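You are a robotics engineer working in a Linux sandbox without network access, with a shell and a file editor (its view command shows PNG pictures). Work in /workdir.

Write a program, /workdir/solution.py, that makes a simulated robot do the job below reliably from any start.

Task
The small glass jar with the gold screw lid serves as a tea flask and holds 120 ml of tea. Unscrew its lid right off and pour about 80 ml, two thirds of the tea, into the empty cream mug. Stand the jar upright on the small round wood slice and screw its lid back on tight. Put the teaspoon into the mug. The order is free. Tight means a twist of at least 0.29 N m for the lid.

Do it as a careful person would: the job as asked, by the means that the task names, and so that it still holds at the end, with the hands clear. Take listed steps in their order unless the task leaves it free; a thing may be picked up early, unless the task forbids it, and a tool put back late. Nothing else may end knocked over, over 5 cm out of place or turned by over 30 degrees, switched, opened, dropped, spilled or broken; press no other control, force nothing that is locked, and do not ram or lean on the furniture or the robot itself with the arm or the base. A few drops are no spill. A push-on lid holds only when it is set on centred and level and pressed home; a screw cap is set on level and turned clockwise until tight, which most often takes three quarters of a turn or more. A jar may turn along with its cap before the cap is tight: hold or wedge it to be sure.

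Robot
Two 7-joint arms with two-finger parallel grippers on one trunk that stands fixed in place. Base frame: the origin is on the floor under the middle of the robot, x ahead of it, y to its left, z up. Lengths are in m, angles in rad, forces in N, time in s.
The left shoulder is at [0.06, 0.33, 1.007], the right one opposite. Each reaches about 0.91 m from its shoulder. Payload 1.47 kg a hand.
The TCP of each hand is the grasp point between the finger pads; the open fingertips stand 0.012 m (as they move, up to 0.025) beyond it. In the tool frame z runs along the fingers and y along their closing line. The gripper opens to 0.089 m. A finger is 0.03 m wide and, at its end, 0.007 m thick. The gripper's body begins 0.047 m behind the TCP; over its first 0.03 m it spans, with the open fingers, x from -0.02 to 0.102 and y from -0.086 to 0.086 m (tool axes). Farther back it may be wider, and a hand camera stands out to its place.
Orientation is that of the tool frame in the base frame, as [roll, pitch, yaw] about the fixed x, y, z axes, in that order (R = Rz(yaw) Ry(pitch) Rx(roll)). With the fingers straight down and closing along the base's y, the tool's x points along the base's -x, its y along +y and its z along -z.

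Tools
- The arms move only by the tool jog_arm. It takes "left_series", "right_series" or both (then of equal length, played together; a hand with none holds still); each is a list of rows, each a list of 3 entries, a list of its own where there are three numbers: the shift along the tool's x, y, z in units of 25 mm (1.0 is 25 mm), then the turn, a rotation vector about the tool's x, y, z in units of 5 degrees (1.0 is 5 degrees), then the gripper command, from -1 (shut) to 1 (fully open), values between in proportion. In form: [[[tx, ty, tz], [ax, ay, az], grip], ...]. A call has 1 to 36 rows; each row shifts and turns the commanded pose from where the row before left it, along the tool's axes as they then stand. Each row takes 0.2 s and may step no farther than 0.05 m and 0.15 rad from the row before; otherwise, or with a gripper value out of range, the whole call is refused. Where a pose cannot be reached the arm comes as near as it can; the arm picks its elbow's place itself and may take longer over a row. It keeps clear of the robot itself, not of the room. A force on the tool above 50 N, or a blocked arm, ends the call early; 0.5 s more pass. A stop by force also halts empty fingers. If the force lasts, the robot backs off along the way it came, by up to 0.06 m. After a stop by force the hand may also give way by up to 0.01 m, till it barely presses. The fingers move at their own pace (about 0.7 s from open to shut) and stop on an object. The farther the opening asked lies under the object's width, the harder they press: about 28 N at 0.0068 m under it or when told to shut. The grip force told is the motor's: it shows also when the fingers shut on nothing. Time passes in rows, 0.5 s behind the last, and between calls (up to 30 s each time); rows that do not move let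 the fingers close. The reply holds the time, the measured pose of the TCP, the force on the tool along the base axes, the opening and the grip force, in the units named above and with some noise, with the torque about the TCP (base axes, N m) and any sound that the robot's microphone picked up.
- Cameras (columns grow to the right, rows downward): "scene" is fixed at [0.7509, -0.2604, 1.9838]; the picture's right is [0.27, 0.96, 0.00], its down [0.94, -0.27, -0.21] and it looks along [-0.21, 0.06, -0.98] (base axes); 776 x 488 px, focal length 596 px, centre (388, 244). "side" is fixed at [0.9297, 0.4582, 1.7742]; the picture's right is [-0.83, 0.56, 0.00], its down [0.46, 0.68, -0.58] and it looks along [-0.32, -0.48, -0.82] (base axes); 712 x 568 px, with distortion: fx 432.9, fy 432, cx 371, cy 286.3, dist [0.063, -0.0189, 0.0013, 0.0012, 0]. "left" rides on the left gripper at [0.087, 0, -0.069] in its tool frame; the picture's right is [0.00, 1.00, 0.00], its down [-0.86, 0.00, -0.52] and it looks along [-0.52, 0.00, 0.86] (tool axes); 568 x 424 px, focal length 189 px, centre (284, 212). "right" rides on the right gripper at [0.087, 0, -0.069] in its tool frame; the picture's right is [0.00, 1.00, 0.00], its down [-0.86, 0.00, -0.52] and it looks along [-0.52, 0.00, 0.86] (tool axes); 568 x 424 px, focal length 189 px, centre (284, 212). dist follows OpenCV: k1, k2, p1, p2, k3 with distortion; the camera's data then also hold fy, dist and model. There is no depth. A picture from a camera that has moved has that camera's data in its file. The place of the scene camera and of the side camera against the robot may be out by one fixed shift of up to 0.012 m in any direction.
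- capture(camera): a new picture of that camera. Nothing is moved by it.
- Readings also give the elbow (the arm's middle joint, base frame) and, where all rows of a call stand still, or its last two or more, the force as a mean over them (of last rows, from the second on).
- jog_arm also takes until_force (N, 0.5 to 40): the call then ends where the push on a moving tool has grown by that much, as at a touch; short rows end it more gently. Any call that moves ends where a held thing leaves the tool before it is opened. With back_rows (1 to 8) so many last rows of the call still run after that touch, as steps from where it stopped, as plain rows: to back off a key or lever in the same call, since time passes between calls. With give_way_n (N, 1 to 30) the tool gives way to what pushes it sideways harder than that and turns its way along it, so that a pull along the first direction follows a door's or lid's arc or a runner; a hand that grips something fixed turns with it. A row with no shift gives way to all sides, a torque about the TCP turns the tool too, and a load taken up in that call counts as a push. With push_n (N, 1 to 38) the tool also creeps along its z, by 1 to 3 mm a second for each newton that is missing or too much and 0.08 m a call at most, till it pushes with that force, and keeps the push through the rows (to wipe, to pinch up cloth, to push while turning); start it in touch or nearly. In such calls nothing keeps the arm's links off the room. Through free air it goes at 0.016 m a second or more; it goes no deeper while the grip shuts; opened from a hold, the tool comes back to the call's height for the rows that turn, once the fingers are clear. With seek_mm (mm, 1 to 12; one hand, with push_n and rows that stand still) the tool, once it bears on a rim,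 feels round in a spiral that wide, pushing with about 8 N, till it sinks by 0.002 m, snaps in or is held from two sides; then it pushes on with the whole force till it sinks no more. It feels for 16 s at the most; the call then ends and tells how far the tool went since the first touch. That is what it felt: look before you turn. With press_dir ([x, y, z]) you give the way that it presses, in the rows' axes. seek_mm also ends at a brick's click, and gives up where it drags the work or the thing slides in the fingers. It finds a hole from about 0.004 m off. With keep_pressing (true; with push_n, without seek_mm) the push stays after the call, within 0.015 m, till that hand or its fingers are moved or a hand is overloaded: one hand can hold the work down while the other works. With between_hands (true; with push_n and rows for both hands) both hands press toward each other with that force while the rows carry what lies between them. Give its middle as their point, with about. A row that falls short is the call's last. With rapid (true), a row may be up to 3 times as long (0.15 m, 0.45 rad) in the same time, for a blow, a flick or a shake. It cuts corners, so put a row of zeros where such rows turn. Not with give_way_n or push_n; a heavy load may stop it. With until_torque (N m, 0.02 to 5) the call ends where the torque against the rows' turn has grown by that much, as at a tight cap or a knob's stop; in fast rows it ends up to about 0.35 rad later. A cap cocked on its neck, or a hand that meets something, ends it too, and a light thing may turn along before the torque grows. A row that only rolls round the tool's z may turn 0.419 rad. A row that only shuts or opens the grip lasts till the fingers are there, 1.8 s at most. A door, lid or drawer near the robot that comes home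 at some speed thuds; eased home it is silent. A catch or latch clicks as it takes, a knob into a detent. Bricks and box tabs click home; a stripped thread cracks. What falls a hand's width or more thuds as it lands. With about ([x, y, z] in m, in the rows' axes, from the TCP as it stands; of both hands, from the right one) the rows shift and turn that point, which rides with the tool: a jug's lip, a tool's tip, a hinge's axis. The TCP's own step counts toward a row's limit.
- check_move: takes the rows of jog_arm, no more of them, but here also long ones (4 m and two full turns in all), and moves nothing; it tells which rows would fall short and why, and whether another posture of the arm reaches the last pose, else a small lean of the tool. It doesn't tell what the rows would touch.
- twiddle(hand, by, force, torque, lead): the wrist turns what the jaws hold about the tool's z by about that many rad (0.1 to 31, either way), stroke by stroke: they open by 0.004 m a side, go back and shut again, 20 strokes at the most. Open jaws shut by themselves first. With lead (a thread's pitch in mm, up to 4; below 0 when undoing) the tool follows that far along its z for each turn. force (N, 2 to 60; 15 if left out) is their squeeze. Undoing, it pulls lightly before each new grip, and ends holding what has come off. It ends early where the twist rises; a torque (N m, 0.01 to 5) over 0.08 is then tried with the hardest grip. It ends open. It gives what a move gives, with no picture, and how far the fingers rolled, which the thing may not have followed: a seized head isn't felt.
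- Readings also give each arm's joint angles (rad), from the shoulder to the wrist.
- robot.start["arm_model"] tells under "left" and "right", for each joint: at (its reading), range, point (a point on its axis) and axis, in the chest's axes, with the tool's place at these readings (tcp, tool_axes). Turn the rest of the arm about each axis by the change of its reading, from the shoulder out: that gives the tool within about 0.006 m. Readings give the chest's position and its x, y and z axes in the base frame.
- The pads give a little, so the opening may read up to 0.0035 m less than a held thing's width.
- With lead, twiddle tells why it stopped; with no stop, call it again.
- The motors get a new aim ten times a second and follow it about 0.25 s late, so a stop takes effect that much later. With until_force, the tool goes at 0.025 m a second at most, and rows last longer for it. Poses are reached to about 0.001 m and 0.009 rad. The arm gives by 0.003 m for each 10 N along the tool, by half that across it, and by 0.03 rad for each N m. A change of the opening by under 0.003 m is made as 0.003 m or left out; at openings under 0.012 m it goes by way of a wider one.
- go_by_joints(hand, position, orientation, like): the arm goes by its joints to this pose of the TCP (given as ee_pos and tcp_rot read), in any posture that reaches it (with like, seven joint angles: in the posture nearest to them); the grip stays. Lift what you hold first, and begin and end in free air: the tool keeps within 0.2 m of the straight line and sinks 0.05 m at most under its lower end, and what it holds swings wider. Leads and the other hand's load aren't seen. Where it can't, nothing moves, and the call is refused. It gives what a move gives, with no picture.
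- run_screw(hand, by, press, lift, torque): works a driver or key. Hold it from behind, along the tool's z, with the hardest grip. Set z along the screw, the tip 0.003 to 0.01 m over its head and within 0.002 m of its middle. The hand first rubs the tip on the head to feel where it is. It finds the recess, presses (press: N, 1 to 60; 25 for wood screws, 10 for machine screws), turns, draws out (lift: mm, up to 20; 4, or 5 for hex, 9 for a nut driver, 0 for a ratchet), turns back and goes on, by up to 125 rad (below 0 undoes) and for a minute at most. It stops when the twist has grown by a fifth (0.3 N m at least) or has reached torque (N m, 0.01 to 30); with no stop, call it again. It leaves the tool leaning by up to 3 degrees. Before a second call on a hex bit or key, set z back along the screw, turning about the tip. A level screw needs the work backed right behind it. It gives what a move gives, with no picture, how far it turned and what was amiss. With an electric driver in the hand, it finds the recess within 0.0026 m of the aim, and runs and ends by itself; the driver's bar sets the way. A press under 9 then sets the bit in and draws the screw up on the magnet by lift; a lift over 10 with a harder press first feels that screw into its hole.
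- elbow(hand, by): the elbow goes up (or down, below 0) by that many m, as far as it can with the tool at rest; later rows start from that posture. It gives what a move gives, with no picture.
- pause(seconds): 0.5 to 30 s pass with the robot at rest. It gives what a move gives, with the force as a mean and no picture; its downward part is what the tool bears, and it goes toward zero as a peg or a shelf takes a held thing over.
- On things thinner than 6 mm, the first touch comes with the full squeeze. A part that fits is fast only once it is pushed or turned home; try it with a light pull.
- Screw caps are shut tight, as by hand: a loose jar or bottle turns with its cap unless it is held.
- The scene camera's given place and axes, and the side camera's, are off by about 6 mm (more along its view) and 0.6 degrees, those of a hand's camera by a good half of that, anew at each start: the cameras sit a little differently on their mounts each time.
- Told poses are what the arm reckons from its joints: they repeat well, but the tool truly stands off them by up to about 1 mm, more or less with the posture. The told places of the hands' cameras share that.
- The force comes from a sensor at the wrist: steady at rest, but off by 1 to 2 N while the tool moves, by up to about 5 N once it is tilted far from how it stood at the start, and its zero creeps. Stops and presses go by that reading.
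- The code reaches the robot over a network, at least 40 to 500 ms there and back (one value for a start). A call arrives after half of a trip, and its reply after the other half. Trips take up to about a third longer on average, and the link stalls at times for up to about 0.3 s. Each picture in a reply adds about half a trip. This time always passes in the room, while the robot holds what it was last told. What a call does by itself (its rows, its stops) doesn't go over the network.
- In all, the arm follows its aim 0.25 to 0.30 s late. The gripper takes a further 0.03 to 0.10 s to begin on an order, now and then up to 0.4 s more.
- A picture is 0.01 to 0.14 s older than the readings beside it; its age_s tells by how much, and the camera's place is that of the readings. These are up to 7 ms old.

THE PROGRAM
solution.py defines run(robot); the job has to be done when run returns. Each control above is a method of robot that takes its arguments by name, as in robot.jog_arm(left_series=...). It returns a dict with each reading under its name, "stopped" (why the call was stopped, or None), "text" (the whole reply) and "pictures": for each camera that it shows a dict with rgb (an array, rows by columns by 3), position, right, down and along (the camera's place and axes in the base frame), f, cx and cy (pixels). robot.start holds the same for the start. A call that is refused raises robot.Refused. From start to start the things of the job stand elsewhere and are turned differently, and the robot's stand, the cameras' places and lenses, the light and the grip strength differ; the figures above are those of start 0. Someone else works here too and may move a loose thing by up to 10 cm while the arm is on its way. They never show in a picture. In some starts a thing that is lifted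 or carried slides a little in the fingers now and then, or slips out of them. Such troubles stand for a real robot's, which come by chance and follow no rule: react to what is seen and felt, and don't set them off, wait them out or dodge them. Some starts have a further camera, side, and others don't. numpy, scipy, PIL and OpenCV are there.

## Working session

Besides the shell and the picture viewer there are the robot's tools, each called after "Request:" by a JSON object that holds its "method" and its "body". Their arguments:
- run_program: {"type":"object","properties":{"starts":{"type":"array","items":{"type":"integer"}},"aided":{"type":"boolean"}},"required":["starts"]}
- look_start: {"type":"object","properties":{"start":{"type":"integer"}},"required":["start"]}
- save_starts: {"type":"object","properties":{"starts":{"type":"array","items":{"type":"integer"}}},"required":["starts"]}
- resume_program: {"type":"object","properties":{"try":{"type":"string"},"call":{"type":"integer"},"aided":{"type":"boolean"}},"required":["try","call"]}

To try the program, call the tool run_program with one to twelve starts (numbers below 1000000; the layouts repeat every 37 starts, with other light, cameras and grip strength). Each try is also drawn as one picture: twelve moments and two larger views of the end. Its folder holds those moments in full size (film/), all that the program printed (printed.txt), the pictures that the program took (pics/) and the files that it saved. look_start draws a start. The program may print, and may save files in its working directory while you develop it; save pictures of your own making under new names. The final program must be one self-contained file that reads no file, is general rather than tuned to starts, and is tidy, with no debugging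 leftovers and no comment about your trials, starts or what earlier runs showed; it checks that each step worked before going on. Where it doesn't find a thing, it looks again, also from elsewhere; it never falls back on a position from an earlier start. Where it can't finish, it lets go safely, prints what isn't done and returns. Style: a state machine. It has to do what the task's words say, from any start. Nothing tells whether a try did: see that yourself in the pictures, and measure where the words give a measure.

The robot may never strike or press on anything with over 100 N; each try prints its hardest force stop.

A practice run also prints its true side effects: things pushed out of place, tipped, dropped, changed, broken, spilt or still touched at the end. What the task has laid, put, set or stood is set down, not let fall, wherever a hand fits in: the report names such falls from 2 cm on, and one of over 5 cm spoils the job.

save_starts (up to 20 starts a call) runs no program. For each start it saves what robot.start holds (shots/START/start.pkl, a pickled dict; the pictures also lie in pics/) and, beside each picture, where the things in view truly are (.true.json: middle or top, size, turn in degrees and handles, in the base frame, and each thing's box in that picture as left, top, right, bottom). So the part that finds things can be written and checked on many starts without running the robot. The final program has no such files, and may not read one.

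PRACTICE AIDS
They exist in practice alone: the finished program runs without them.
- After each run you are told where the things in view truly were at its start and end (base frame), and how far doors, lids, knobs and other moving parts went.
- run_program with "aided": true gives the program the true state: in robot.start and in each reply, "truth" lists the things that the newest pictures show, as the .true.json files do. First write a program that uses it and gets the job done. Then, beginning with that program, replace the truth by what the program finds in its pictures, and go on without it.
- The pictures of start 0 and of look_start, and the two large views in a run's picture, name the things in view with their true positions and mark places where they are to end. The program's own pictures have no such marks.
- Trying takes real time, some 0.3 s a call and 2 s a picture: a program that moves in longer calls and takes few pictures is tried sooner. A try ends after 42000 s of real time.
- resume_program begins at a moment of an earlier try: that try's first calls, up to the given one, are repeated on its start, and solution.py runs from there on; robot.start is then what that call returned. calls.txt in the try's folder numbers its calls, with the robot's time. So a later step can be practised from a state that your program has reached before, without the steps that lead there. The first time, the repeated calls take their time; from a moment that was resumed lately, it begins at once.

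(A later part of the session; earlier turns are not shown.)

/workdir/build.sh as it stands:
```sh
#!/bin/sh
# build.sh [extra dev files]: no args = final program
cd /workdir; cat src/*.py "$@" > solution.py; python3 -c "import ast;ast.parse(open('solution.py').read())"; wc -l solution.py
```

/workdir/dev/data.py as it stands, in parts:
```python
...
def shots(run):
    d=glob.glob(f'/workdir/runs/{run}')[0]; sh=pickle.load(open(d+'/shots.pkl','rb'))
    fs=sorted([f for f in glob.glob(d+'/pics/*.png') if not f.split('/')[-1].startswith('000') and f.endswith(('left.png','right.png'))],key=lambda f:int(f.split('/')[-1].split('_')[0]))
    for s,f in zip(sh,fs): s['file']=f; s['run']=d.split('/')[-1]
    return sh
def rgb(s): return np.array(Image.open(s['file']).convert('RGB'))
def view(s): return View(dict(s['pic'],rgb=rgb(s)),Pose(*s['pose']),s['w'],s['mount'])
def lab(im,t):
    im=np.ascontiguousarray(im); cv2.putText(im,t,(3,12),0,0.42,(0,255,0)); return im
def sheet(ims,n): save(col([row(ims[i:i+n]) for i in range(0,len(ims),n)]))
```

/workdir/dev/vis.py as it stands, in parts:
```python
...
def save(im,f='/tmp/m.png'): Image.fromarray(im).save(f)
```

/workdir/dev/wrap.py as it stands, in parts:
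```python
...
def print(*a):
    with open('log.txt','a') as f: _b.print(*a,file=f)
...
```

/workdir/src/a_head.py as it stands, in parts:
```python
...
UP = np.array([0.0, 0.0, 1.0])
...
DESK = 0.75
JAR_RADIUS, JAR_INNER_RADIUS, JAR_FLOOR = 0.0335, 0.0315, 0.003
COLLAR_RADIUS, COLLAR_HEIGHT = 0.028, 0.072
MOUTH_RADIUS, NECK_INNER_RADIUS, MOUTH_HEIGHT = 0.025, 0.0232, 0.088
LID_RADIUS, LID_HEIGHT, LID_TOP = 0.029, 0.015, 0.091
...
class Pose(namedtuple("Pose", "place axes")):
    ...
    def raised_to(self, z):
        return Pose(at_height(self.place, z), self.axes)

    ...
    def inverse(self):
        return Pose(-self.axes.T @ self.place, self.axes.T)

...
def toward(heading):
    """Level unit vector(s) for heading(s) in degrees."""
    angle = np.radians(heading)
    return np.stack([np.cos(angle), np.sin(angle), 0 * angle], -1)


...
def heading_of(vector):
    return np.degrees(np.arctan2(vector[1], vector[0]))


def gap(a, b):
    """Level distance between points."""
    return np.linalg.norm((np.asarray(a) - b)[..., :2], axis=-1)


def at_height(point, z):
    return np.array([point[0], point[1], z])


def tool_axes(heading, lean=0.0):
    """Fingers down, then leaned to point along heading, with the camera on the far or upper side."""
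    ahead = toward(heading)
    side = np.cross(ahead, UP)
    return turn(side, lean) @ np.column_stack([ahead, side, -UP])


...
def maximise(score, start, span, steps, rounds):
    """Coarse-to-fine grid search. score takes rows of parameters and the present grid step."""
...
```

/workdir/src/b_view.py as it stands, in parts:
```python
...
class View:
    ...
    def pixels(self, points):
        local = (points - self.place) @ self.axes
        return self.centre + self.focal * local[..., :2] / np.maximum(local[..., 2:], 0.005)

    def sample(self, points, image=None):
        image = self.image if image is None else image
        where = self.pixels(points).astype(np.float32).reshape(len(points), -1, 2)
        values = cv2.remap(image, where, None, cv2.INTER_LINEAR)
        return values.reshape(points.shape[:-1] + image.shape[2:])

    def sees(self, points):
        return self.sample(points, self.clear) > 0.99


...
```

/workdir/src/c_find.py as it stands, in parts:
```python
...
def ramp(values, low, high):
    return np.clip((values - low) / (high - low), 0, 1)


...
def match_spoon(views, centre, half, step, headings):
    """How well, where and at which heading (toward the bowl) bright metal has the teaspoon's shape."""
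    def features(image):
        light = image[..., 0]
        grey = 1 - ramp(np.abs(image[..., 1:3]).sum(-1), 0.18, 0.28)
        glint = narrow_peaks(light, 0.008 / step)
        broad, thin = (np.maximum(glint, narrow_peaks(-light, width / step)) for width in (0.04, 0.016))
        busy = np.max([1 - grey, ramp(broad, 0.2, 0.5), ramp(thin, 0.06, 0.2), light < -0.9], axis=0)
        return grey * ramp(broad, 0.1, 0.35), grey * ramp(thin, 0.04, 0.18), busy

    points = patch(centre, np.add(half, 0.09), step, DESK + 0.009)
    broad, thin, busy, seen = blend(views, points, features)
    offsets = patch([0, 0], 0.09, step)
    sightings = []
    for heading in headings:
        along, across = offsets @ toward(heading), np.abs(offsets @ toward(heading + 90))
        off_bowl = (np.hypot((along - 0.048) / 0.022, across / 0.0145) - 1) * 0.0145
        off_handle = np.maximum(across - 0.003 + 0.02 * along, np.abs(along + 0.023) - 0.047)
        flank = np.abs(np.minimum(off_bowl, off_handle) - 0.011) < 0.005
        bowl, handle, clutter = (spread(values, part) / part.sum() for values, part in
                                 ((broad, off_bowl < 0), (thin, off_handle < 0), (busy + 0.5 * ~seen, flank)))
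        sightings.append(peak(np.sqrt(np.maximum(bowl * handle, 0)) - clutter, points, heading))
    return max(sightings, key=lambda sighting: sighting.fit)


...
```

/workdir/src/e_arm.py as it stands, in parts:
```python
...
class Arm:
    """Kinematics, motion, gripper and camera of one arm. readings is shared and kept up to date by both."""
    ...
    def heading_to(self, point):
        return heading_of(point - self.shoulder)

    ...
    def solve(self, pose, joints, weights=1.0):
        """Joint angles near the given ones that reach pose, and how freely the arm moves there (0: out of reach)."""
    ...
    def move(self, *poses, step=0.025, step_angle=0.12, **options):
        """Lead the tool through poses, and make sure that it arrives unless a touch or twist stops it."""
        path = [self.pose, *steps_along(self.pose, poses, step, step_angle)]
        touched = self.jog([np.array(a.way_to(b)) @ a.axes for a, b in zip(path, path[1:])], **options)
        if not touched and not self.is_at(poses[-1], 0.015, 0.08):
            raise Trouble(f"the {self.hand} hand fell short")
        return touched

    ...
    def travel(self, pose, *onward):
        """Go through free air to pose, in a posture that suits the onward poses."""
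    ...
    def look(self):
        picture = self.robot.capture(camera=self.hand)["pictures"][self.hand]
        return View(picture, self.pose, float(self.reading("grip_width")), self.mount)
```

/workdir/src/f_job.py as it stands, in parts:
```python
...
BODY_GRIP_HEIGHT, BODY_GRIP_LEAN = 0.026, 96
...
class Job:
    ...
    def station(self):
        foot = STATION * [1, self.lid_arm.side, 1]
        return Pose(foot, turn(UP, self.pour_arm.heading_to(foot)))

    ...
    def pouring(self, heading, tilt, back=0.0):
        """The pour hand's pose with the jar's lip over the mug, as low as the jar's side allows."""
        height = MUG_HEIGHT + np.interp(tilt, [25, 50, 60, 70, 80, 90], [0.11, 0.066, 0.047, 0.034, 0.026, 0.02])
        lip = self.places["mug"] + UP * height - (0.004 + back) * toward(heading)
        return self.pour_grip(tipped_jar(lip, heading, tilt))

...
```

View /tmp/m.png

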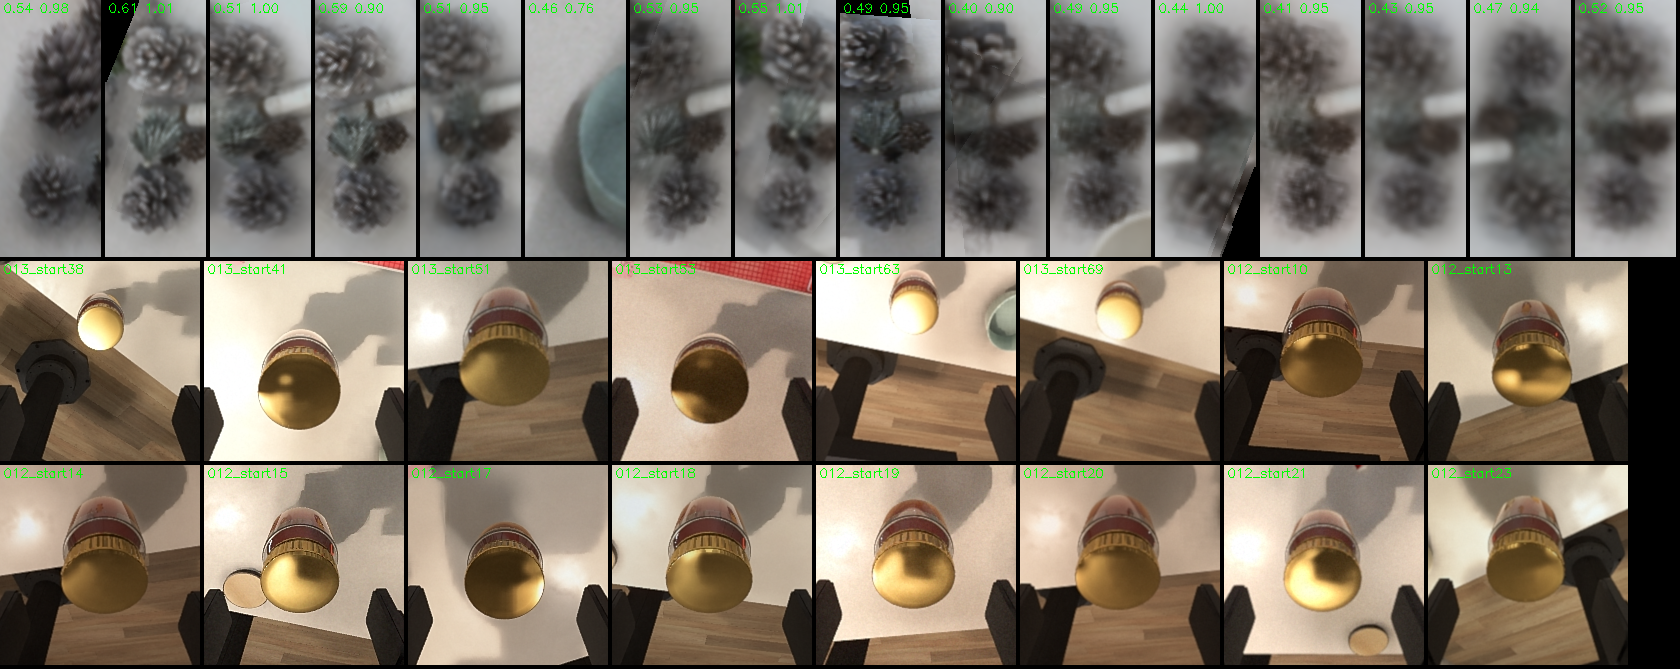

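```bash
cd /workdir; python3 - <<'E'
s=open('src/c_find.py').read()
s=s.replace("light < -0.9], axis=0)","ramp(-light, 0.6, 0.9)], axis=0)")
s=s.replace("flank = np.abs(np.minimum(off_bowl, off_handle) - 0.011) < 0.005","flank = (np.abs(np.minimum(off_bowl, off_handle) - 0.01) < 0.004) * np.where(along < 0.025, 3, 1)")
open('src/c_find.py','w').write(s)
s=open('src/d_jar.py').read()
s+='''def collar_outline(eye):
    """Points on the outline of the jar's gold collar as seen from eye, and the way out at each (jar axes)."""
    radial = toward(heading_of(eye) + np.arange(-85, 86, 5))
    core = (COLLAR_RADIUS - COLLAR_HALF) * radial + UP * COLLAR_HEIGHT
    across = np.cross(core - eye, np.cross(UP, radial))
    outward = np.vstack([across, -across]) / np.tile(np.linalg.norm(across, axis=1), 2)[:, None]
    return np.vstack([core, core]) + COLLAR_HALF * outward, outward


def lid_outline(eye):
    """The same for the lid, in the axes of a jar that it would be tight on."""
    radial = toward(np.arange(0, 360, 6))
    flanks = toward(heading_of(eye) + np.degrees(np.arccos(min(LID_RADIUS / gap(eye, 0), 1))) * np.repeat([-1, 1], 6))
    points = [LID_RADIUS * flanks + np.outer(LID_TOP - np.tile(np.linspace(0.1, 0.9, 6), 2) * LID_HEIGHT, UP)]
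    outward = [flanks]
    for face, height in ((UP, LID_TOP), (-UP, LID_TOP - LID_HEIGHT)):
        rim = LID_RADIUS * radial + UP * height
        to_side, to_face = ((eye - rim) * radial).sum(1), (eye - rim) @ face
        normal = np.abs(to_face)[:, None] * radial + np.outer(np.abs(to_side), face)
        points.append(rim[to_side * to_face < 0])
        outward.append((normal / np.hypot(to_side, to_face)[:, None])[to_side * to_face < 0])
    return np.vstack(points), np.vstack(outward)


def fit_gold(view, guess, *outlines):
    """The pose near guess at which the outlines lie on the edge of something gold, and the share of them that does."""
    gold = ramp(view.image[..., 2] - np.maximum(view.image[..., 1] - 0.25, 0), 0.1, 0.45)

    def outline_at(pose):
        points, outward = map(np.vstack, zip(*(outline(pose.inverse().points(view.place)) for outline in outlines)))
        return pose.points(points), outward @ pose.axes.T

    def contrast(places, depth):
        return view.sample(places - depth * outward, gold) - view.sample(places + depth * outward, gold)

    points, outward = outline_at(guess)
    shift = maximise(lambda shifts, _: contrast(points + shifts[:, None], 0.0015).sum(1), [0, 0, 0], [0.018] * 3, 19, 1)[0]
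    pivot, lever, change = guess.points(UP * COLLAR_HEIGHT), 0.03, np.r_[shift, 0, 0]
    for reach in (0.004, 0.003, 0.003, 0.002, 0.002, 0.001, 0.001, 0.001):
        rotation = Rotation.from_rotvec(np.r_[change[3:] / lever, 0]).as_matrix()
        pose = Pose(pivot + change[:3] - rotation @ pivot, rotation) @ guess
        points, outward = outline_at(pose)
        offsets = np.linspace(-reach, reach, 21)
        profiles = contrast(points + offsets[:, None, None] * outward, 0.0005)
        strength, miss = ramp(profiles.max(0), 0.08, 0.25), offsets[profiles.argmax(0)]
        weight = strength / (1 + (2.5 * miss / reach) ** 4)
        slopes = np.hstack([outward, np.cross(points - pivot - change[:3], outward)[:, :2] / lever])
        change = change + np.linalg.solve(slopes.T * weight @ slopes + 0.02 * np.eye(5), slopes.T * weight @ miss - 0.02 * change)
    return pose, weight.mean()


'''
open('src/d_jar.py','w').write(s)
s=open('src/a_head.py').read()
s=s.replace("COLLAR_RADIUS, COLLAR_HEIGHT = 0.028, 0.072","COLLAR_RADIUS, COLLAR_HALF, COLLAR_HEIGHT = 0.0283, 0.0013, 0.072")
open('src/a_head.py','w').write(s)
E
cat > dev/evg.py <<'E'
exec(open('/workdir/dev/data.py').read())
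ims=[]
def test(s,which,outs,draw=False):
    v=view(s); t=s['truth'][which]; c=0.044 if which=='button jar' else 0.0838
    g=Pose(np.array(t['centre'])-UP*c+np.random.uniform(-0.006,0.006,3),np.eye(3))
    if s['state']=='pour': g=Pose(*s['pose'])@Pose(*s['jih'])
    t0=time.time(); p,f=fit_gold(v,g,*outs); a=toward(heading_of(t['centre']-v.place)); B=np.array([a,np.cross(UP,a),UP])
    print(s['run'][-2:],s['n'],s['state'].ljust(10),which[-3:],len(outs),'fit %.2f'%f,'err',(B@(p.points(UP*c)-t['centre'])*1000).round(1),'tilt',np.degrees(np.arcsin(B@p.axes[:,2]))[:2].round(1),t['tilt'])
    if draw:
        im=cv2.resize(rgb(s),None,fx=2,fy=2,interpolation=cv2.INTER_CUBIC)
        for o in outs:
            for q in v.pixels(p.points(o(p.inverse().points(v.place))[0])): cv2.circle(im,tuple(int(x) for x in q*2+1),1,(0,255,255),-1)
        ims.append(im[:600,300:860])
def all_of(r):
    S=shots(r); by=lambda st:[s for s in S if s['state']==st]
    J,L='button jar','lid'; C,O=collar_outline,lid_outline
    test(by('take_jar')[-1],L,[O]); test(by('hand_over')[0],J,[C,O]); u=by('unscrew')
    test(u[0],J,[C,O]); test(u[0],L,[C,O]); test(u[1],J,[C]); test(u[1],L,[O])
    for s in by('pour')[1:4]: test(s,J,[C])
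    u=by('set_lid_on'); test(u[1],J,[C]); test(u[1],L,[O]); test(by('take_back')[0],L,[C,O])
if __name__=='__main__':
  for r in sys.argv[1:]: all_of(r)
E
time python3 dev/evg.py 011_start0 013_start41 013_start51 013_start53
```

```text
t0 26 take_jar   lid 1 fit 0.50 err [ 1.8  0.4 -1.7] tilt [-3.   0.3] 0
t0 35 hand_over  jar 2 fit 0.36 err [ 0.5 -0.7 -1.8] tilt [4.7 0.3] 0
t0 41 unscrew    jar 2 fit 0.47 err [-1.5  0.4 -0.8] tilt [ 3.5 -0.4] 0
t0 41 unscrew    lid 2 fit 0.51 err [ 0.5  0.1 -0.3] tilt [1.7 0. ] 0
t0 48 unscrew    jar 1 fit 0.87 err [-0.2  0.1  1.2] tilt [-1.3  0.1] 0
t0 48 unscrew    lid 1 fit 0.69 err [ 5.  -2.4  1.2] tilt [0.1 0.2] 0
t0 54 pour       jar 1 fit 0.72 err [0.1 0.7 1.1] tilt [39.6 -1.2] 39
t0 56 pour       jar 1 fit 0.68 err [-1.2 -0.1  0.8] tilt [39.4 -3.3] 37
t0 59 pour       jar 1 fit 0.72 err [-0.8  0.3  1. ] tilt [39.9 -2.3] 39
t0 66 set_lid_on jar 1 fit 0.77 err [-0.1  0.4  0.5] tilt [-3.2  0.1] 3
t0 66 set_lid_on lid 1 fit 0.45 err [13.5 -6.7  1.3] tilt [-3.4  0.2] 0
t0 84 take_back  lid 2 fit 0.52 err [ 0.2  0.6 -0.7] tilt [2.2 0.1] 1
41 23 take_jar   lid 1 fit 0.66 err [ 2.5 -1.2 -4.2] tilt [-1.   0.8] 0
41 31 hand_over  jar 2 fit 0.50 err [ 3.3 -0.1  0.9] tilt [-2.  0.] 0
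41 40 unscrew    jar 2 fit 0.63 err [-0.9 -0.2 -1.2] tilt [ 0.4 -0.3] 0
41 40 unscrew    lid 2 fit 0.63 err [-0.6 -0.4 -1.4] tilt [ 0.4 -0.3] 0
41 47 unscrew    jar 1 fit 0.81 err [-1.  -0.1 -0.4] tilt [-0.1 -0.3] 0
41 47 unscrew    lid 1 fit 0.63 err [ 7.2 -4.3 -0.3] tilt [1.2 0.1] 1
41 53 pour       jar 1 fit 0.70 err [-0.6  0.8  2.1] tilt [38.6 -0.2] 39
41 55 pour       jar 1 fit 0.57 err [-0.2  0.   1. ] tilt [ 42.4 -17.3] 47
41 57 pour       jar 1 fit 0.58 err [-0.5  0.4  1.1] tilt [39.5 -1.1] 40
41 66 set_lid_on jar 1 fit 0.71 err [-2.3 -0.4 -0.1] tilt [-4.6  0.2] 8
41 66 set_lid_on lid 1 fit 0.68 err [ 8.9 -4.6 -0.2] tilt [2.2 0.1] 1
41 86 take_back  lid 2 fit 0.61 err [-0.8 -0.1 -0.9] tilt [-1.9  0.1] 2
51 23 take_jar   lid 1 fit 0.63 err [ 0.  -1.6 -1.3] tilt [-2.6 -0.9] 0
51 31 hand_over  jar 2 fit 0.50 err [5.6 0.2 0.2] tilt [-2.9  0.1] 0
51 39 unscrew    jar 2 fit 0.58 err [ 1.2 -0.8 -1. ] tilt [0.9 0.4] 0
51 39 unscrew    lid 2 fit 0.58 err [ 1.7 -0.5 -1.1] tilt [1.  0.4] 0
51 45 unscrew    jar 1 fit 0.68 err [ 0.5 -0.7  0.4] tilt [-1.6  0.3] 0
51 45 unscrew    lid 1 fit 0.73 err [ 7.6 -2.7 -0.1] tilt [1.7 0.2] 0
51 51 pour       jar 1 fit 0.64 err [ 0.  -0.1  0.2] tilt [41.4  7.6] 41
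51 53 pour       jar 1 fit 0.64 err [ 0.  -0.   0.2] tilt [-4.5 50.6] 50
51 55 pour       jar 1 fit 0.78 err [0.1 0.2 0.2] tilt [41.1 11.3] 43
51 63 set_lid_on jar 1 fit 0.85 err [ 0.1 -0.8 -0.2] tilt [-0.3  0.2] 1
51 63 set_lid_on lid 1 fit 0.72 err [ 7.3 -2.3  1.1] tilt [0.5 0.2] 1
51 76 take_back  lid 2 fit 0.64 err [ 1.5  0.5 -1.1] tilt [ 0.5 -0.1] 0
53 23 take_jar   lid 1 fit 0.62 err [ 2.2 -1.  -7.6] tilt [-6.7  0.1] 0
53 31 hand_over  jar 2 fit 0.52 err [ 4.8 -0.4  2. ] tilt [-3.5 -0.4] 0
53 39 unscrew    jar 2 fit 0.57 err [ 0.2 -0.2 -0.6] tilt [ 0.4 -0.6] 0
53 39 unscrew    lid 2 fit 0.56 err [ 0.3 -0.7 -0.7] tilt [ 0.5 -0.6] 0
53 45 unscrew    jar 1 fit 0.78 err [ 0.1 -0.1  0.4] tilt [-1.6 -0.6] 0
53 45 unscrew    lid 1 fit 0.57 err [ 6.8 -3.5  1.6] tilt [ 0.3 -0.2] 0
53 51 pour       jar 1 fit 0.70 err [-0.1 -0.8 -0.2] tilt [41.2 -5. ] 42
53 53 pour       jar 1 fit 0.67 err [-0.4  0.2  0.3] tilt [ 47.6 -12. ] 50
53 55 pour       jar 1 fit 0.75 err [ 0.3 -0.3  0.3] tilt [42.2 -2.5] 43
53 64 set_lid_on jar 1 fit 0.85 err [ 0.5 -0.3  0.6] tilt [-0.7 -0.8] 1
53 64 set_lid_on lid 1 fit 0.54 err [ 8.6 -3.6  1.9] tilt [ 1.2 -0.8] 1
53 77 take_back  lid 2 fit 0.60 err [ 0.8 -0.2 -1.1] tilt [-0.2 -0.4] 1
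real	0m4.626s
user	0m4.398s
sys	0m0.556s
```

```bash
cd /workdir; python3 - <<'E'
s=open('src/d_jar.py').read()
s=s.replace("weight = strength / (1 +","weight = view.sees(points + 0.003 * outward) * strength / (1 +")
open('src/d_jar.py','w').write(s)
E
cat > /tmp/a.py <<'E'
__name__='x'
exec(open('/workdir/dev/evg.py').read())
J,L='button jar','lid'; C,O=collar_outline,lid_outline
for r in ('013_start51','013_start41'):
    S=shots(r); by=lambda st:[s for s in S if s['state']==st]
    if r[-2:]=='51': test(by('hand_over')[0],J,[C,O],1); test(by('unscrew')[0],J,[C,O],1)
    else: test(by('set_lid_on')[1],J,[C],1); test(by('set_lid_on')[3],L,[O],1)
    test(by('set_lid_on')[1],L,[O],1)
sheet(ims,3)
E
python3 /tmp/a.py; grep -E " pour|tighten|set_lid" runs/013_start41/log.txt | cut -c1-150 | sed 's/teaspoon.*//'
```

```text
51 31 hand_over  jar 2 fit 0.49 err [5.6 0.2 0.2] tilt [-2.8  0.2] 0
51 39 unscrew    jar 2 fit 0.53 err [ 1.  -0.8 -0.9] tilt [1.  0.4] 0
51 63 set_lid_on lid 1 fit 0.71 err [ 7.3 -2.3  1.1] tilt [0.5 0.2] 1
41 66 set_lid_on jar 1 fit 0.48 err [-2.  -0.4  0.2] tilt [-5.   0.2] 8
41 70 set_lid_on lid 1 fit 0.48 err [ 4.4 -1.9 -2.2] tilt [-1.4 -1. ] 1
41 66 set_lid_on lid 1 fit 0.68 err [ 5.8 -3.3 -0.4] tilt [ 1.6 -0.2] 1
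50 [167] 99.9 pour jog l 6  [0.6892, -0.1878, 0.9549] [-3.14, -1.237, -0.687] F [0.5, -0.4, 0.3] T [0.09, 0.08, 0.0] w 0.0659 27.2 q [0.68, 0.89, 0.02
51 LOOK pour left button jar [0.696, -0.193, 0.97] t25 y62.0 lid [0.681, -0.421, 1.047] t0 y14.0 
52 [206] 107.0 pour jog l 27  [0.5011, 0.2033, 0.8938] [3.138, -0.946, -0.282] F [1.0, -0.5, 0.3] T [0.08, 0.16, 0.04] w 0.0652 26.0 q [0.46, 0.06, -0
53 LOOK pour left button jar [0.513, 0.199, 0.904] t39 y85.0 lid [0.681, -0.421, 1.047] t0 y14.0 
   SIGHT pour mug fit 0.86 [0.649, 0.159] err [-0.3, 1.7]
54 [241] 110.3 pour jog l 8  [0.584, 0.1776, 0.8906] [-3.138, -0.804, -0.288] F [0.5, -0.3, 0.3] T [0.05, 0.11, 0.02] w 0.0652 25.3 q [0.42, 0.18, -0.
55 LOOK pour left button jar [0.597, 0.174, 0.9] t47 y84.0 lid [0.682, -0.421, 1.047] t0 y14.0 
56 [378] 117.6 pour jog l 28  [0.5865, 0.178, 0.8945] [3.14, -0.921, -0.283] F [0.5, -0.4, 0.3] T [0.07, 0.1, 0.04] w 0.0652 26.1 q [0.55, 0.24, -0.31
57 LOOK pour left button jar [0.599, 0.174, 0.905] t40 y85.0 lid [0.681, -0.421, 1.047] t0 y14.0 
58 [387] 120.3 pour jog l 5  [0.5092, 0.1984, 0.8842] [-3.14, -0.663, -0.279] F [0.6, -0.5, 0.5] T [0.09, 0.14, 0.04] w 0.0652 26.1 q [0.55, -0.06, -0
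59 LOOK pour left button jar [0.523, 0.194, 0.891] t55 y83.0 lid [0.681, -0.421, 1.047] t0 y14.0 
60 [451] 128.0 pour jog l 31  [0.6886, -0.1866, 0.955] [3.13, -1.241, -0.672] F [0.4, -0.2, 0.6] T [0.1, 0.11, -0.01] w 0.0652 25.7 q [0.78, 0.89, -0.
61 LOOK pour left button jar [0.694, -0.191, 0.963] t17 y65.0 lid [0.682, -0.421, 1.047] t0 y14.0 
62 [459] 130.7 set_lid_on jog l 6  [0.6796, -0.1799, 0.9564] [0.002, -1.47, 2.441] F [0.3, -0.3, -0.1] T [0.05, 0.03, 0.01] w 0.0652 26.1 q [0.83, 1.1
63 [461] 131.8 set_lid_on jog l 1  [0.6806, -0.1802, 0.9555] [0.004, -1.468, 2.449] F [0.5, -0.3, 0.5] T [0.09, 0.07, -0.01] w 0.0652 25.9 q [0.83, 1.
64 LOOK set_lid_on left button jar [0.683, -0.182, 0.965] t8 y65.0 lid [0.681, -0.421, 1.047] t0 y14.0 
65 [469] 135.3 set_lid_on jog r 10  [0.6803, -0.18, 1.0624] [-3.136, 0.007, 2.948] F [-0.1, -0.4, 0.2] T [0.05, -0.02, -0.03] w 0.0564 27.6 q [0.03, 0
66 LOOK set_lid_on left button jar [0.683, -0.182, 0.965] t8 y65.0 lid [0.682, -0.182, 1.047] t1 y15.0 
67 LOOK set_lid_on right button jar [0.683, -0.182, 0.965] t8 y65.0 lid [0.682, -0.182, 1.047] t1 y15.0 
68 [476] 137.7 set_lid_on jog r 1  [0.6803, -0.1799, 1.0492] [-3.14, -0.003, 2.948] F [0.0, -0.3, 0.0] T [0.04, 0.0, -0.01] w 0.0564 27.5 q [0.01, 0.7
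69 [483] 141.5 set_lid_on jog r 13 {'until_force': 5} [0.6804, -0.1803, 1.0276] [-3.138, 0.0, 2.942] F [-0.1, -0.2, 1.3] T [0.03, 0.01, -0.01] w 0.056
70 LOOK set_lid_on left button jar [0.683, -0.182, 0.962] t7 y65.0 lid [0.682, -0.182, 1.013] t1 y14.0 
71 [508] 150.3 tighten jog r 36 {'push_n': 5, 'until_torque': 0.5} [0.6809, -0.1793, 1.02] [3.133, -0.003, 0.431] F [0.7, 1.4, 5.5] T [0.01, -0.09, 0.
72 [531] 158.5 tighten jog r 36 {'push_n': 5, 'until_torque': 0.5} [0.6805, -0.1804, 1.0189] [-3.135, 0.0, -2.082] F [-2.1, 0.1, 4.4] T [0.0, -0.02, -
73 [536] 160.5 tighten jog r 5 {'push_n': 5, 'until_torque': 0.5} [0.6803, -0.1802, 1.0194] [-3.133, 0.002, -2.437] F [-2.5, 0.2, 5.1] T [0.0, -0.02, 
74 [542] 163.4 tighten jog r 1  [0.6795, -0.18, 1.0224] [-3.131, 0.004, -2.44] F [0.2, -0.2, -0.1] T [0.01, 0.03, -0.03] w 0.0888 0.0 q [0.45, 0.64, -
75 [557] 171.5 tighten jog r 36  [0.6812, -0.1805, 1.0338] [-3.133, -0.003, 2.398] F [0.0, -0.3, -0.1] T [0.03, 0.0, -0.02] w 0.0888 0.1 q [0.04, 0.69
76 [561] 173.2 tighten jog r 4  [0.6815, -0.1807, 1.0334] [-3.138, -0.01, 2.953] F [0.1, -0.2, -0.3] T [0.03, 0.01, -0.02] w 0.0888 0.0 q [-0.0, 0.71,
77 LOOK tighten left button jar [0.683, -0.182, 0.962] t5 y65.0 lid [0.68, -0.18, 1.005] t5 y65.0 
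78 [564] 175.2 tighten jog r 2  [0.6801, -0.1805, 1.0191] [3.14, -0.002, 2.941] F [0.4, -0.3, -0.1] T [0.04, 0.05, -0.02] w 0.0888 0.0 q [-0.03, 0.67,
79 [568] 177.3 tighten jog r 1  [0.6799, -0.1796, 1.02] [3.136, -0.002, 2.944] F [1.3, 1.5, 1.1] T [0.06, 0.0, 0.0] w 0.0573 27.8 q [-0.04, 0.67, 0.48
80 [586] 185.4 tighten jog r 36 {'push_n': 5, 'until_torque': 0.5} [0.6817, -0.1808, 1.0166] [3.133, -0.014, 0.427] F [1.3, 0.4, 5.2] T [-0.23, -0.41,
81 [613] 194.4 tighten jog r 36 {'push_n': 5, 'until_torque': 0.5} [0.6816, -0.1812, 1.0161] [-3.119, 0.007, -1.812] F [0.8, 1.1, 1.4] T [0.04, -0.03,
```

View /tmp/m.png

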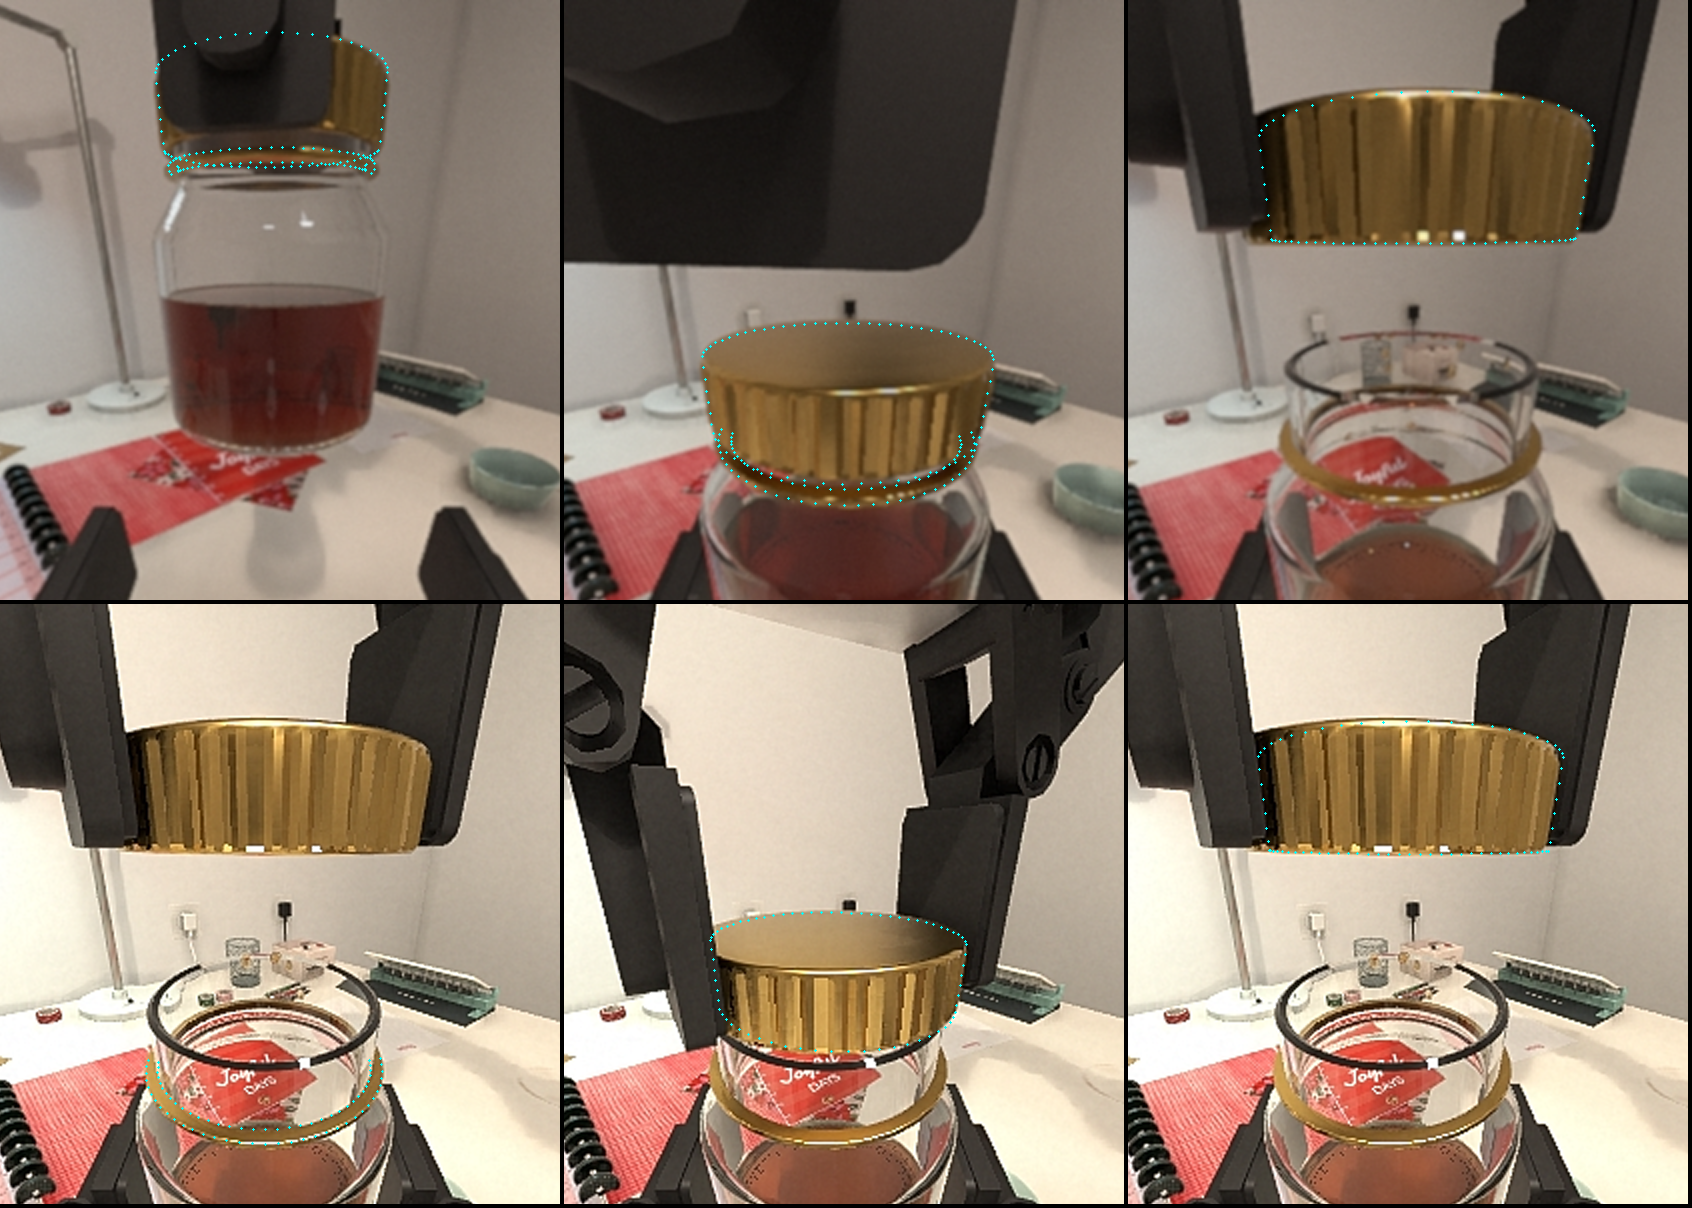

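```bash
cd /workdir; sed -i 's/weight = view.sees(points + 0.003 \* outward) \* strength/weight = strength/' src/d_jar.py; cat > /tmp/a.py <<'E'
__name__='x'
exec(open('/workdir/dev/evg.py').read())
J,L='button jar','lid'; C,O=collar_outline,lid_outline
for r in ('013_start51','013_start41','013_start53'):
    S=shots(r); by=lambda st:[s for s in S if s['state']==st]
    test(by('set_lid_on')[2],L,[O],1); test(by('hand_over')[1],L,[O],1)
ims=[i[330:,100:460] for i in ims]
S=shots('011_start0')+shots('013_start51')
ims+=[rgb(s)[50:400,104:464] for s in S if s['state']=='put_spoon_in']
save(col([row(ims[0:6:2]),row(ims[1:6:2]),row(ims[6:10]),row(ims[10:])]))
E
python3 /tmp/a.py
```

```text
51 64 set_lid_on lid 1 fit 0.59 err [ 1.   0.8 -0.7] tilt [3.6 1.9] 1
51 32 hand_over  lid 1 fit 0.43 err [-0.2 -1.1 -2.2] tilt [-4.2  0.3] 0
41 67 set_lid_on lid 1 fit 0.75 err [ 1.2  1.9 -0.4] tilt [1.1 0.9] 1
41 32 hand_over  lid 1 fit 0.63 err [-0.9 -0.5 -1.8] tilt [-3.9 -1.3] 0
53 65 set_lid_on lid 1 fit 0.60 err [ 2.4  0.2 -1.3] tilt [ 2.5 -0. ] 1
53 32 hand_over  lid 1 fit 0.61 err [ 1.6  0.2 -5.2] tilt [2.9 4.7] 0
```

View /tmp/m.png

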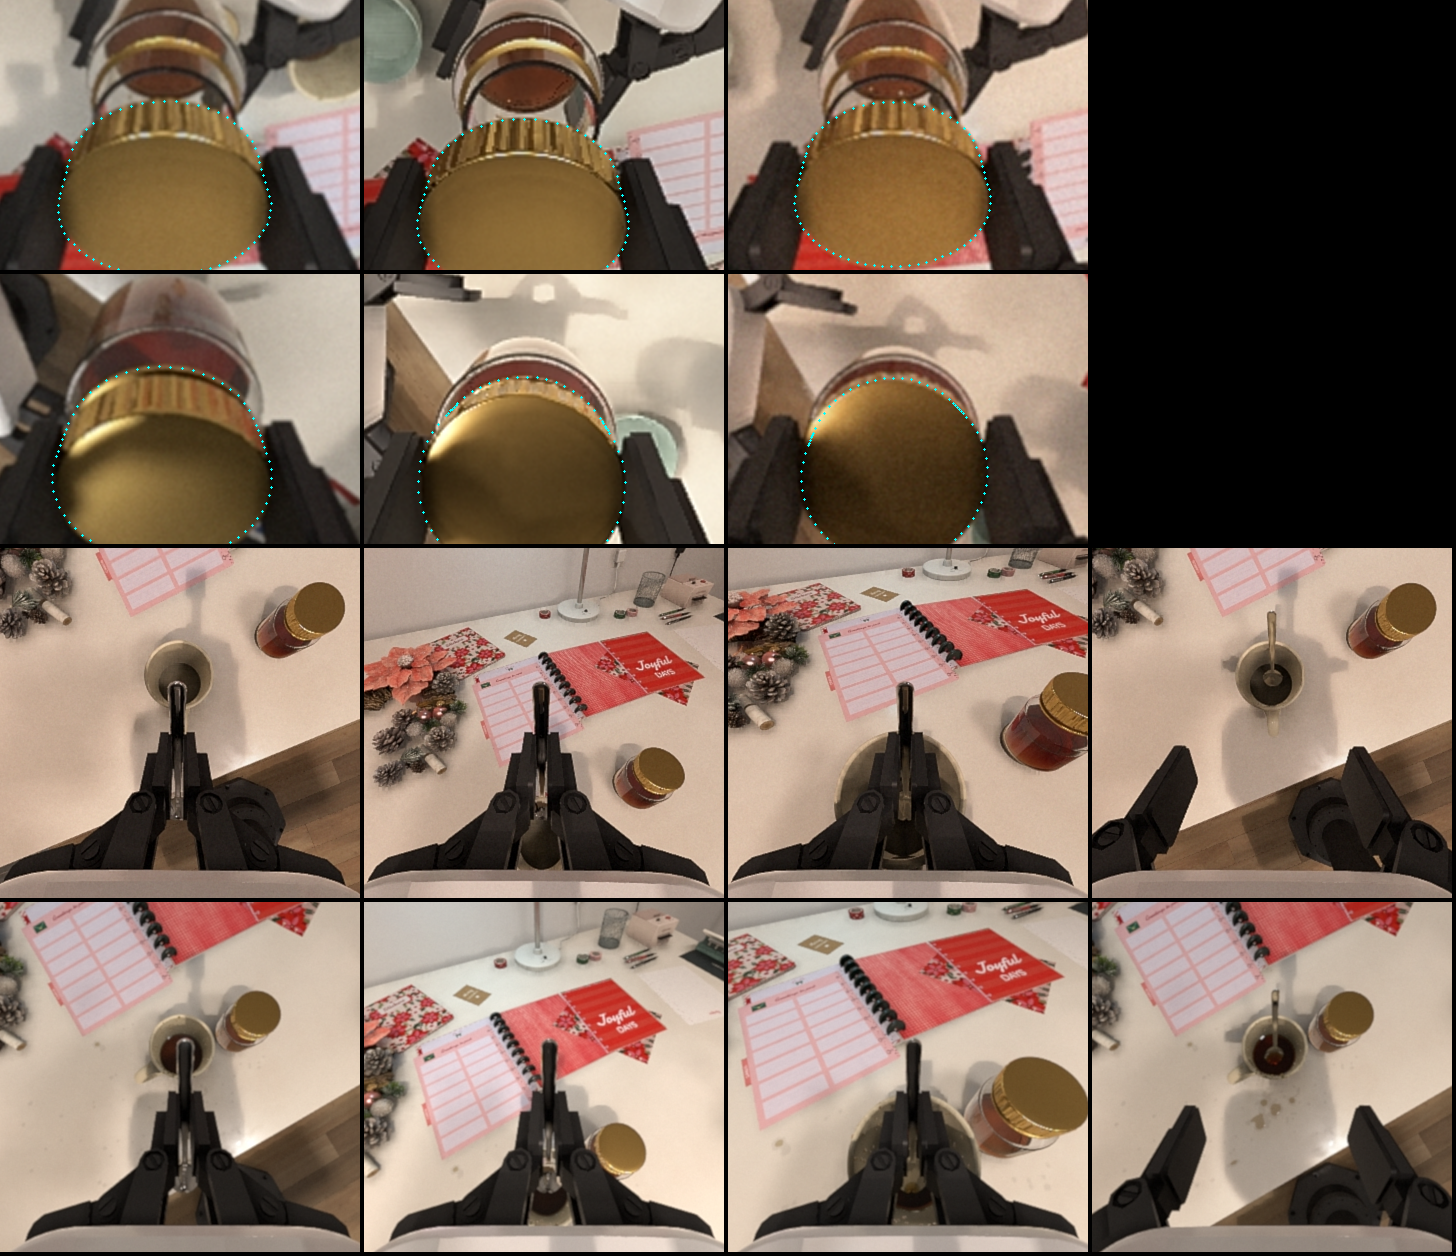

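```bash
cd /workdir; sed -n 50,58p runs/013_start51/calls.txt | cut -c1-120; cat > dev/x2.py <<'E'
_ai=Arm.__init__
def _init(self,robot,hand,readings):
    if 'arm_model' not in robot.start or hand not in robot.start.get('pictures',{}):
        robot.start=dict(robot.start); robot.start.setdefault('pictures',{})
        robot.start['pictures']=dict(robot.start['pictures'],**robot.r.capture(camera=hand)['pictures'])
    _ai(self,robot,hand,readings)
Arm.__init__=_init
def _hook(job):
    def go():
        L,R=job.arms; job.pour_arm,job.lid_arm=L,R; L.asked_opening=R.asked_opening=0
        st=job.station(); job.jar_in_hand=Pose(st.place+UP*BODY_GRIP_HEIGHT,tool_axes(heading_of(st.axes[:,0]),96)).inverse()@st
        m=job.places['mug']=np.array([0.763,-0.055,DESK]); h=L.heading_to(m)
        R.travel(Pose(at_height(m-0.17*toward(55)-0.03*toward(h),0.84),tool_axes(55,58)))
        for t in (60,66,72,78,84,84,84,76,68,68,55,42,42):
            L.move(job.pouring(h,t),step_angle=0.06); R.look()
    job.run=go
E
./build.sh dev/wrap.py dev/x2.py
```

```text
50 95.8 s jog_arm
51 96.0 s capture
52 98.8 s jog_arm
53 99.1 s capture
54 105.7 s jog_arm
55 105.9 s capture
56 108.0 s jog_arm
57 108.4 s capture
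58 113.3 s jog_arm
1138 solution.py
```

Request:
{"method": "resume_program", "body": {"try": "runs/013_start51", "call": 52, "aided": true}}

```text
start 51: the program crashed; ended at 100 s after 3 calls; force stops 0; side effects: button jar tipped; button jar is still touched; button jar/cap is still touched; picture: runs/014_start51/film.png
truly, at the start (base frame, m): button jar middle [0.624, -0.436, 0.794], turned -136.0 degrees; mug middle [0.763, -0.037, 0.797], turned 95.0 degrees; birch slice middle [0.757, -0.152, 0.754], turned 151.0 degrees; teaspoon middle [0.749, 0.33, 0.757], turned -52.0 degrees; lid middle [0.624, -0.436, 0.834], turned -136.0 degrees
truly, at the end (base frame, m): button jar middle [0.716, -0.029, 0.9], turned -86.0 degrees; mug middle [0.763, -0.037, 0.797], turned 95.0 degrees; birch slice middle [0.757, -0.152, 0.754], turned 151.0 degrees; teaspoon middle [0.749, 0.33, 0.757], turned -52.0 degrees; lid middle [0.68, -0.42, 1.044], turned -135.0 degrees; card list page middle [0.998, -0.014, 0.758], its own corners [[0.876, 0.076, 0.754], [0.884, -0.104, 0.762], [1.119, -0.093, 0.763], [1.111, 0.086, 0.754]], 100% lying open; cards divider middle [0.999, -0.014, 0.757], its own corners [[0.877, 0.074, 0.753], [0.887, -0.106, 0.762], [1.121, -0.093, 0.762], [1.111, 0.087, 0.753]], 100% lying open; card list page middle [1.0, -0.015, 0.758], its own corners [[0.877, 0.073, 0.753], [0.888, -0.106, 0.762], [1.123, -0.091, 0.762], [1.111, 0.088, 0.753]], 100% lying open; birch stick middle [0.926, 0.182, 0.757], turned -152.0 degrees; bead dish middle [0.705, -0.6, 0.77], turned -90.0 degrees; lined notes page middle [1.029, -0.032, 0.758], its own corners [[0.909, 0.061, 0.753], [0.913, -0.119, 0.763], [1.148, -0.113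, 0.763], [1.144, 0.067, 0.753]], 100% lying open; frosted pine cone middle [0.973, 0.166, 0.77], turned -90.0 degrees; planner front cover middle [1.028, -0.02, 0.755], turned to 184.8 degrees (shut -2.0, open 190.0); menu divider middle [1.03, -0.03, 0.757], its own corners [[0.909, 0.061, 0.752], [0.913, -0.119, 0.762], [1.148, -0.113, 0.762], [1.143, 0.076, 0.752]], 100% lying open; frosted cone pick middle [0.945, 0.212, 0.773], turned -90.0 degrees; disc planner middle [1.031, -0.119, 0.766], turned -89.0 degrees
truly, parts that move: planner front cover turns from -2 (shut) to 190 (open) degrees: 184.8 at the start, 184.8 to 184.8 on the way, 184.8 at the end; planner back cover turns from 0 (shut) to 190 (open) degrees: 184.8 at the start, 184.8 to 184.8 on the way, 184.8 at the end; top right pedestal drawer slides from 0 (shut) to 393 (open) mm: 0 at the start, 0 to 0 on the way, 0 at the end
Traceback (most recent call last):
  File "solution.py", line 1119, in run
    _JOB=Job(_Rob(robot)); _hook(_JOB); _JOB.run()
                                        ~~~~~~~~^^
  File "solution.py", line 1135, in go
    R.travel(Pose(at_height(m-0.17*toward(55)-0.03*toward(h),0.84),tool_axes(55,58)))
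    ~~~~~~~~^^^^^^^^^^^^^^^^^^^^^^^^^^^^^^^^^^^^^^^^^^^^^^^^^^^^^^^^^^^^^^^^^^^^^^^^^
  File "solution.py", line 550, in travel
    self.call(self.robot.go_by_joints, hand=self.hand, position=pose.place.tolist(), like=joints.tolist(),
    ~~~~~~~~~^^^^^^^^^^^^^^^^^^^^^^^^^^^^^^^^^^^^^^^^^^^^^^^^^^^^^^^^^^^^^^^^^^^^^^^^^^^^^^^^^^^^^^^^^^^^^
  File "solution.py", line 510, in call
    reply = control(**arguments)
  File "solution.py", line 1090, in f
    rep=getattr(s.r,name)(**k); s.n+=1; s.truth(rep)
Refused: it found no way there; nothing moved
```

```bash
cd /workdir; python3 - <<'E'
s=open('dev/x2.py').read()
s=s.replace("        R.travel(Pose(at_height(m-0.17*toward(55)-0.03*toward(h),0.84),tool_axes(55,58)))","""        P=Pose(at_height(m-0.19*toward(65)-0.02*toward(h),0.85),tool_axes(40,55))
        try: R.move(P.raised_to(0.95),P)
        except Trouble as e: print(e)""")
open('dev/x2.py','w').write(s)
E
./build.sh dev/wrap.py dev/x2.py
```

```text
1140 solution.py
```

Request:
{"method": "resume_program", "body": {"try": "runs/013_start51", "call": 52, "aided": true}}

```text
start 51: the program ran to its end; ended at 128 s after 29 calls; force stops 0; side effects: button jar tipped; button jar is still touched; button jar/cap is still touched; picture: runs/015_start51/film.png
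truly, at the start (base frame, m): button jar middle [0.624, -0.436, 0.794], turned -136.0 degrees; mug middle [0.763, -0.037, 0.797], turned 95.0 degrees; birch slice middle [0.757, -0.152, 0.754], turned 151.0 degrees; teaspoon middle [0.749, 0.33, 0.757], turned -52.0 degrees; lid middle [0.624, -0.436, 0.834], turned -136.0 degrees
truly, at the end (base frame, m): button jar middle [0.718, -0.03, 0.908], turned -82.0 degrees; mug middle [0.763, -0.037, 0.797], turned 95.0 degrees; birch slice middle [0.757, -0.152, 0.754], turned 151.0 degrees; teaspoon middle [0.749, 0.33, 0.757], turned -52.0 degrees; lid middle [0.674, -0.212, 0.839], turned 109.0 degrees; card list page middle [0.998, -0.014, 0.758], its own corners [[0.876, 0.076, 0.754], [0.884, -0.104, 0.762], [1.119, -0.093, 0.763], [1.111, 0.086, 0.754]], 100% lying open; cards divider middle [0.999, -0.014, 0.757], its own corners [[0.877, 0.074, 0.753], [0.887, -0.106, 0.762], [1.121, -0.093, 0.762], [1.111, 0.087, 0.753]], 100% lying open; card list page middle [1.0, -0.015, 0.758], its own corners [[0.877, 0.073, 0.753], [0.888, -0.106, 0.762], [1.123, -0.091, 0.762], [1.111, 0.088, 0.753]], 100% lying open; birch stick middle [0.926, 0.182, 0.757], turned -152.0 degrees; lined notes page middle [1.029, -0.032, 0.758], its own corners [[0.909, 0.061, 0.753], [0.913, -0.119, 0.763], [1.148, -0.113, 0.763], [1.144, 0.067, 0.753]], 100% lying open; planner front cover middle [1.028, -0.02, 0.755], turned to 184.8 degrees (shut -2.0, open 190.0); menu divider middle [1.03, -0.03, 0.757], its own corners [[0.909, 0.061, 0.752], [0.913, -0.119, 0.762], [1.148, -0.113, 0.762], [1.143, 0.076, 0.752]], 100% lying open; frosted pine cone middle [0.973, 0.166, 0.77], turned -90.0 degrees; frosted cone pick middle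 [0.945, 0.212, 0.773], turned -90.0 degrees; disc planner middle [1.031, -0.119, 0.766], turned -89.0 degrees; birch stick middle [0.963, 0.202, 0.756], turned -152.0 degrees
truly, parts that move: planner front cover turns from -2 (shut) to 190 (open) degrees: 184.8 at the start, 184.8 to 184.8 on the way, 184.8 at the end
```

```bash
cd /workdir; cat > /tmp/a.py <<'E'
exec(open('/workdir/dev/data.py').read())
S=shots(sys.argv[1]); ims=[]
for s in S[:12]:
    v=view(s); x,y=v.pixels(np.array([0.75,-0.05,0.83])).astype(int); x=max(x,100); y=max(y,110)
    ims.append(lab(cv2.resize(rgb(s)[y-110:y+110,x-100:x+100],None,fx=2,fy=2,interpolation=cv2.INTER_CUBIC),str(s['truth']['button jar']['tilt'])))
sheet(ims,4)
E
python3 /tmp/a.py 015_start51
```

```text
(no output)
```

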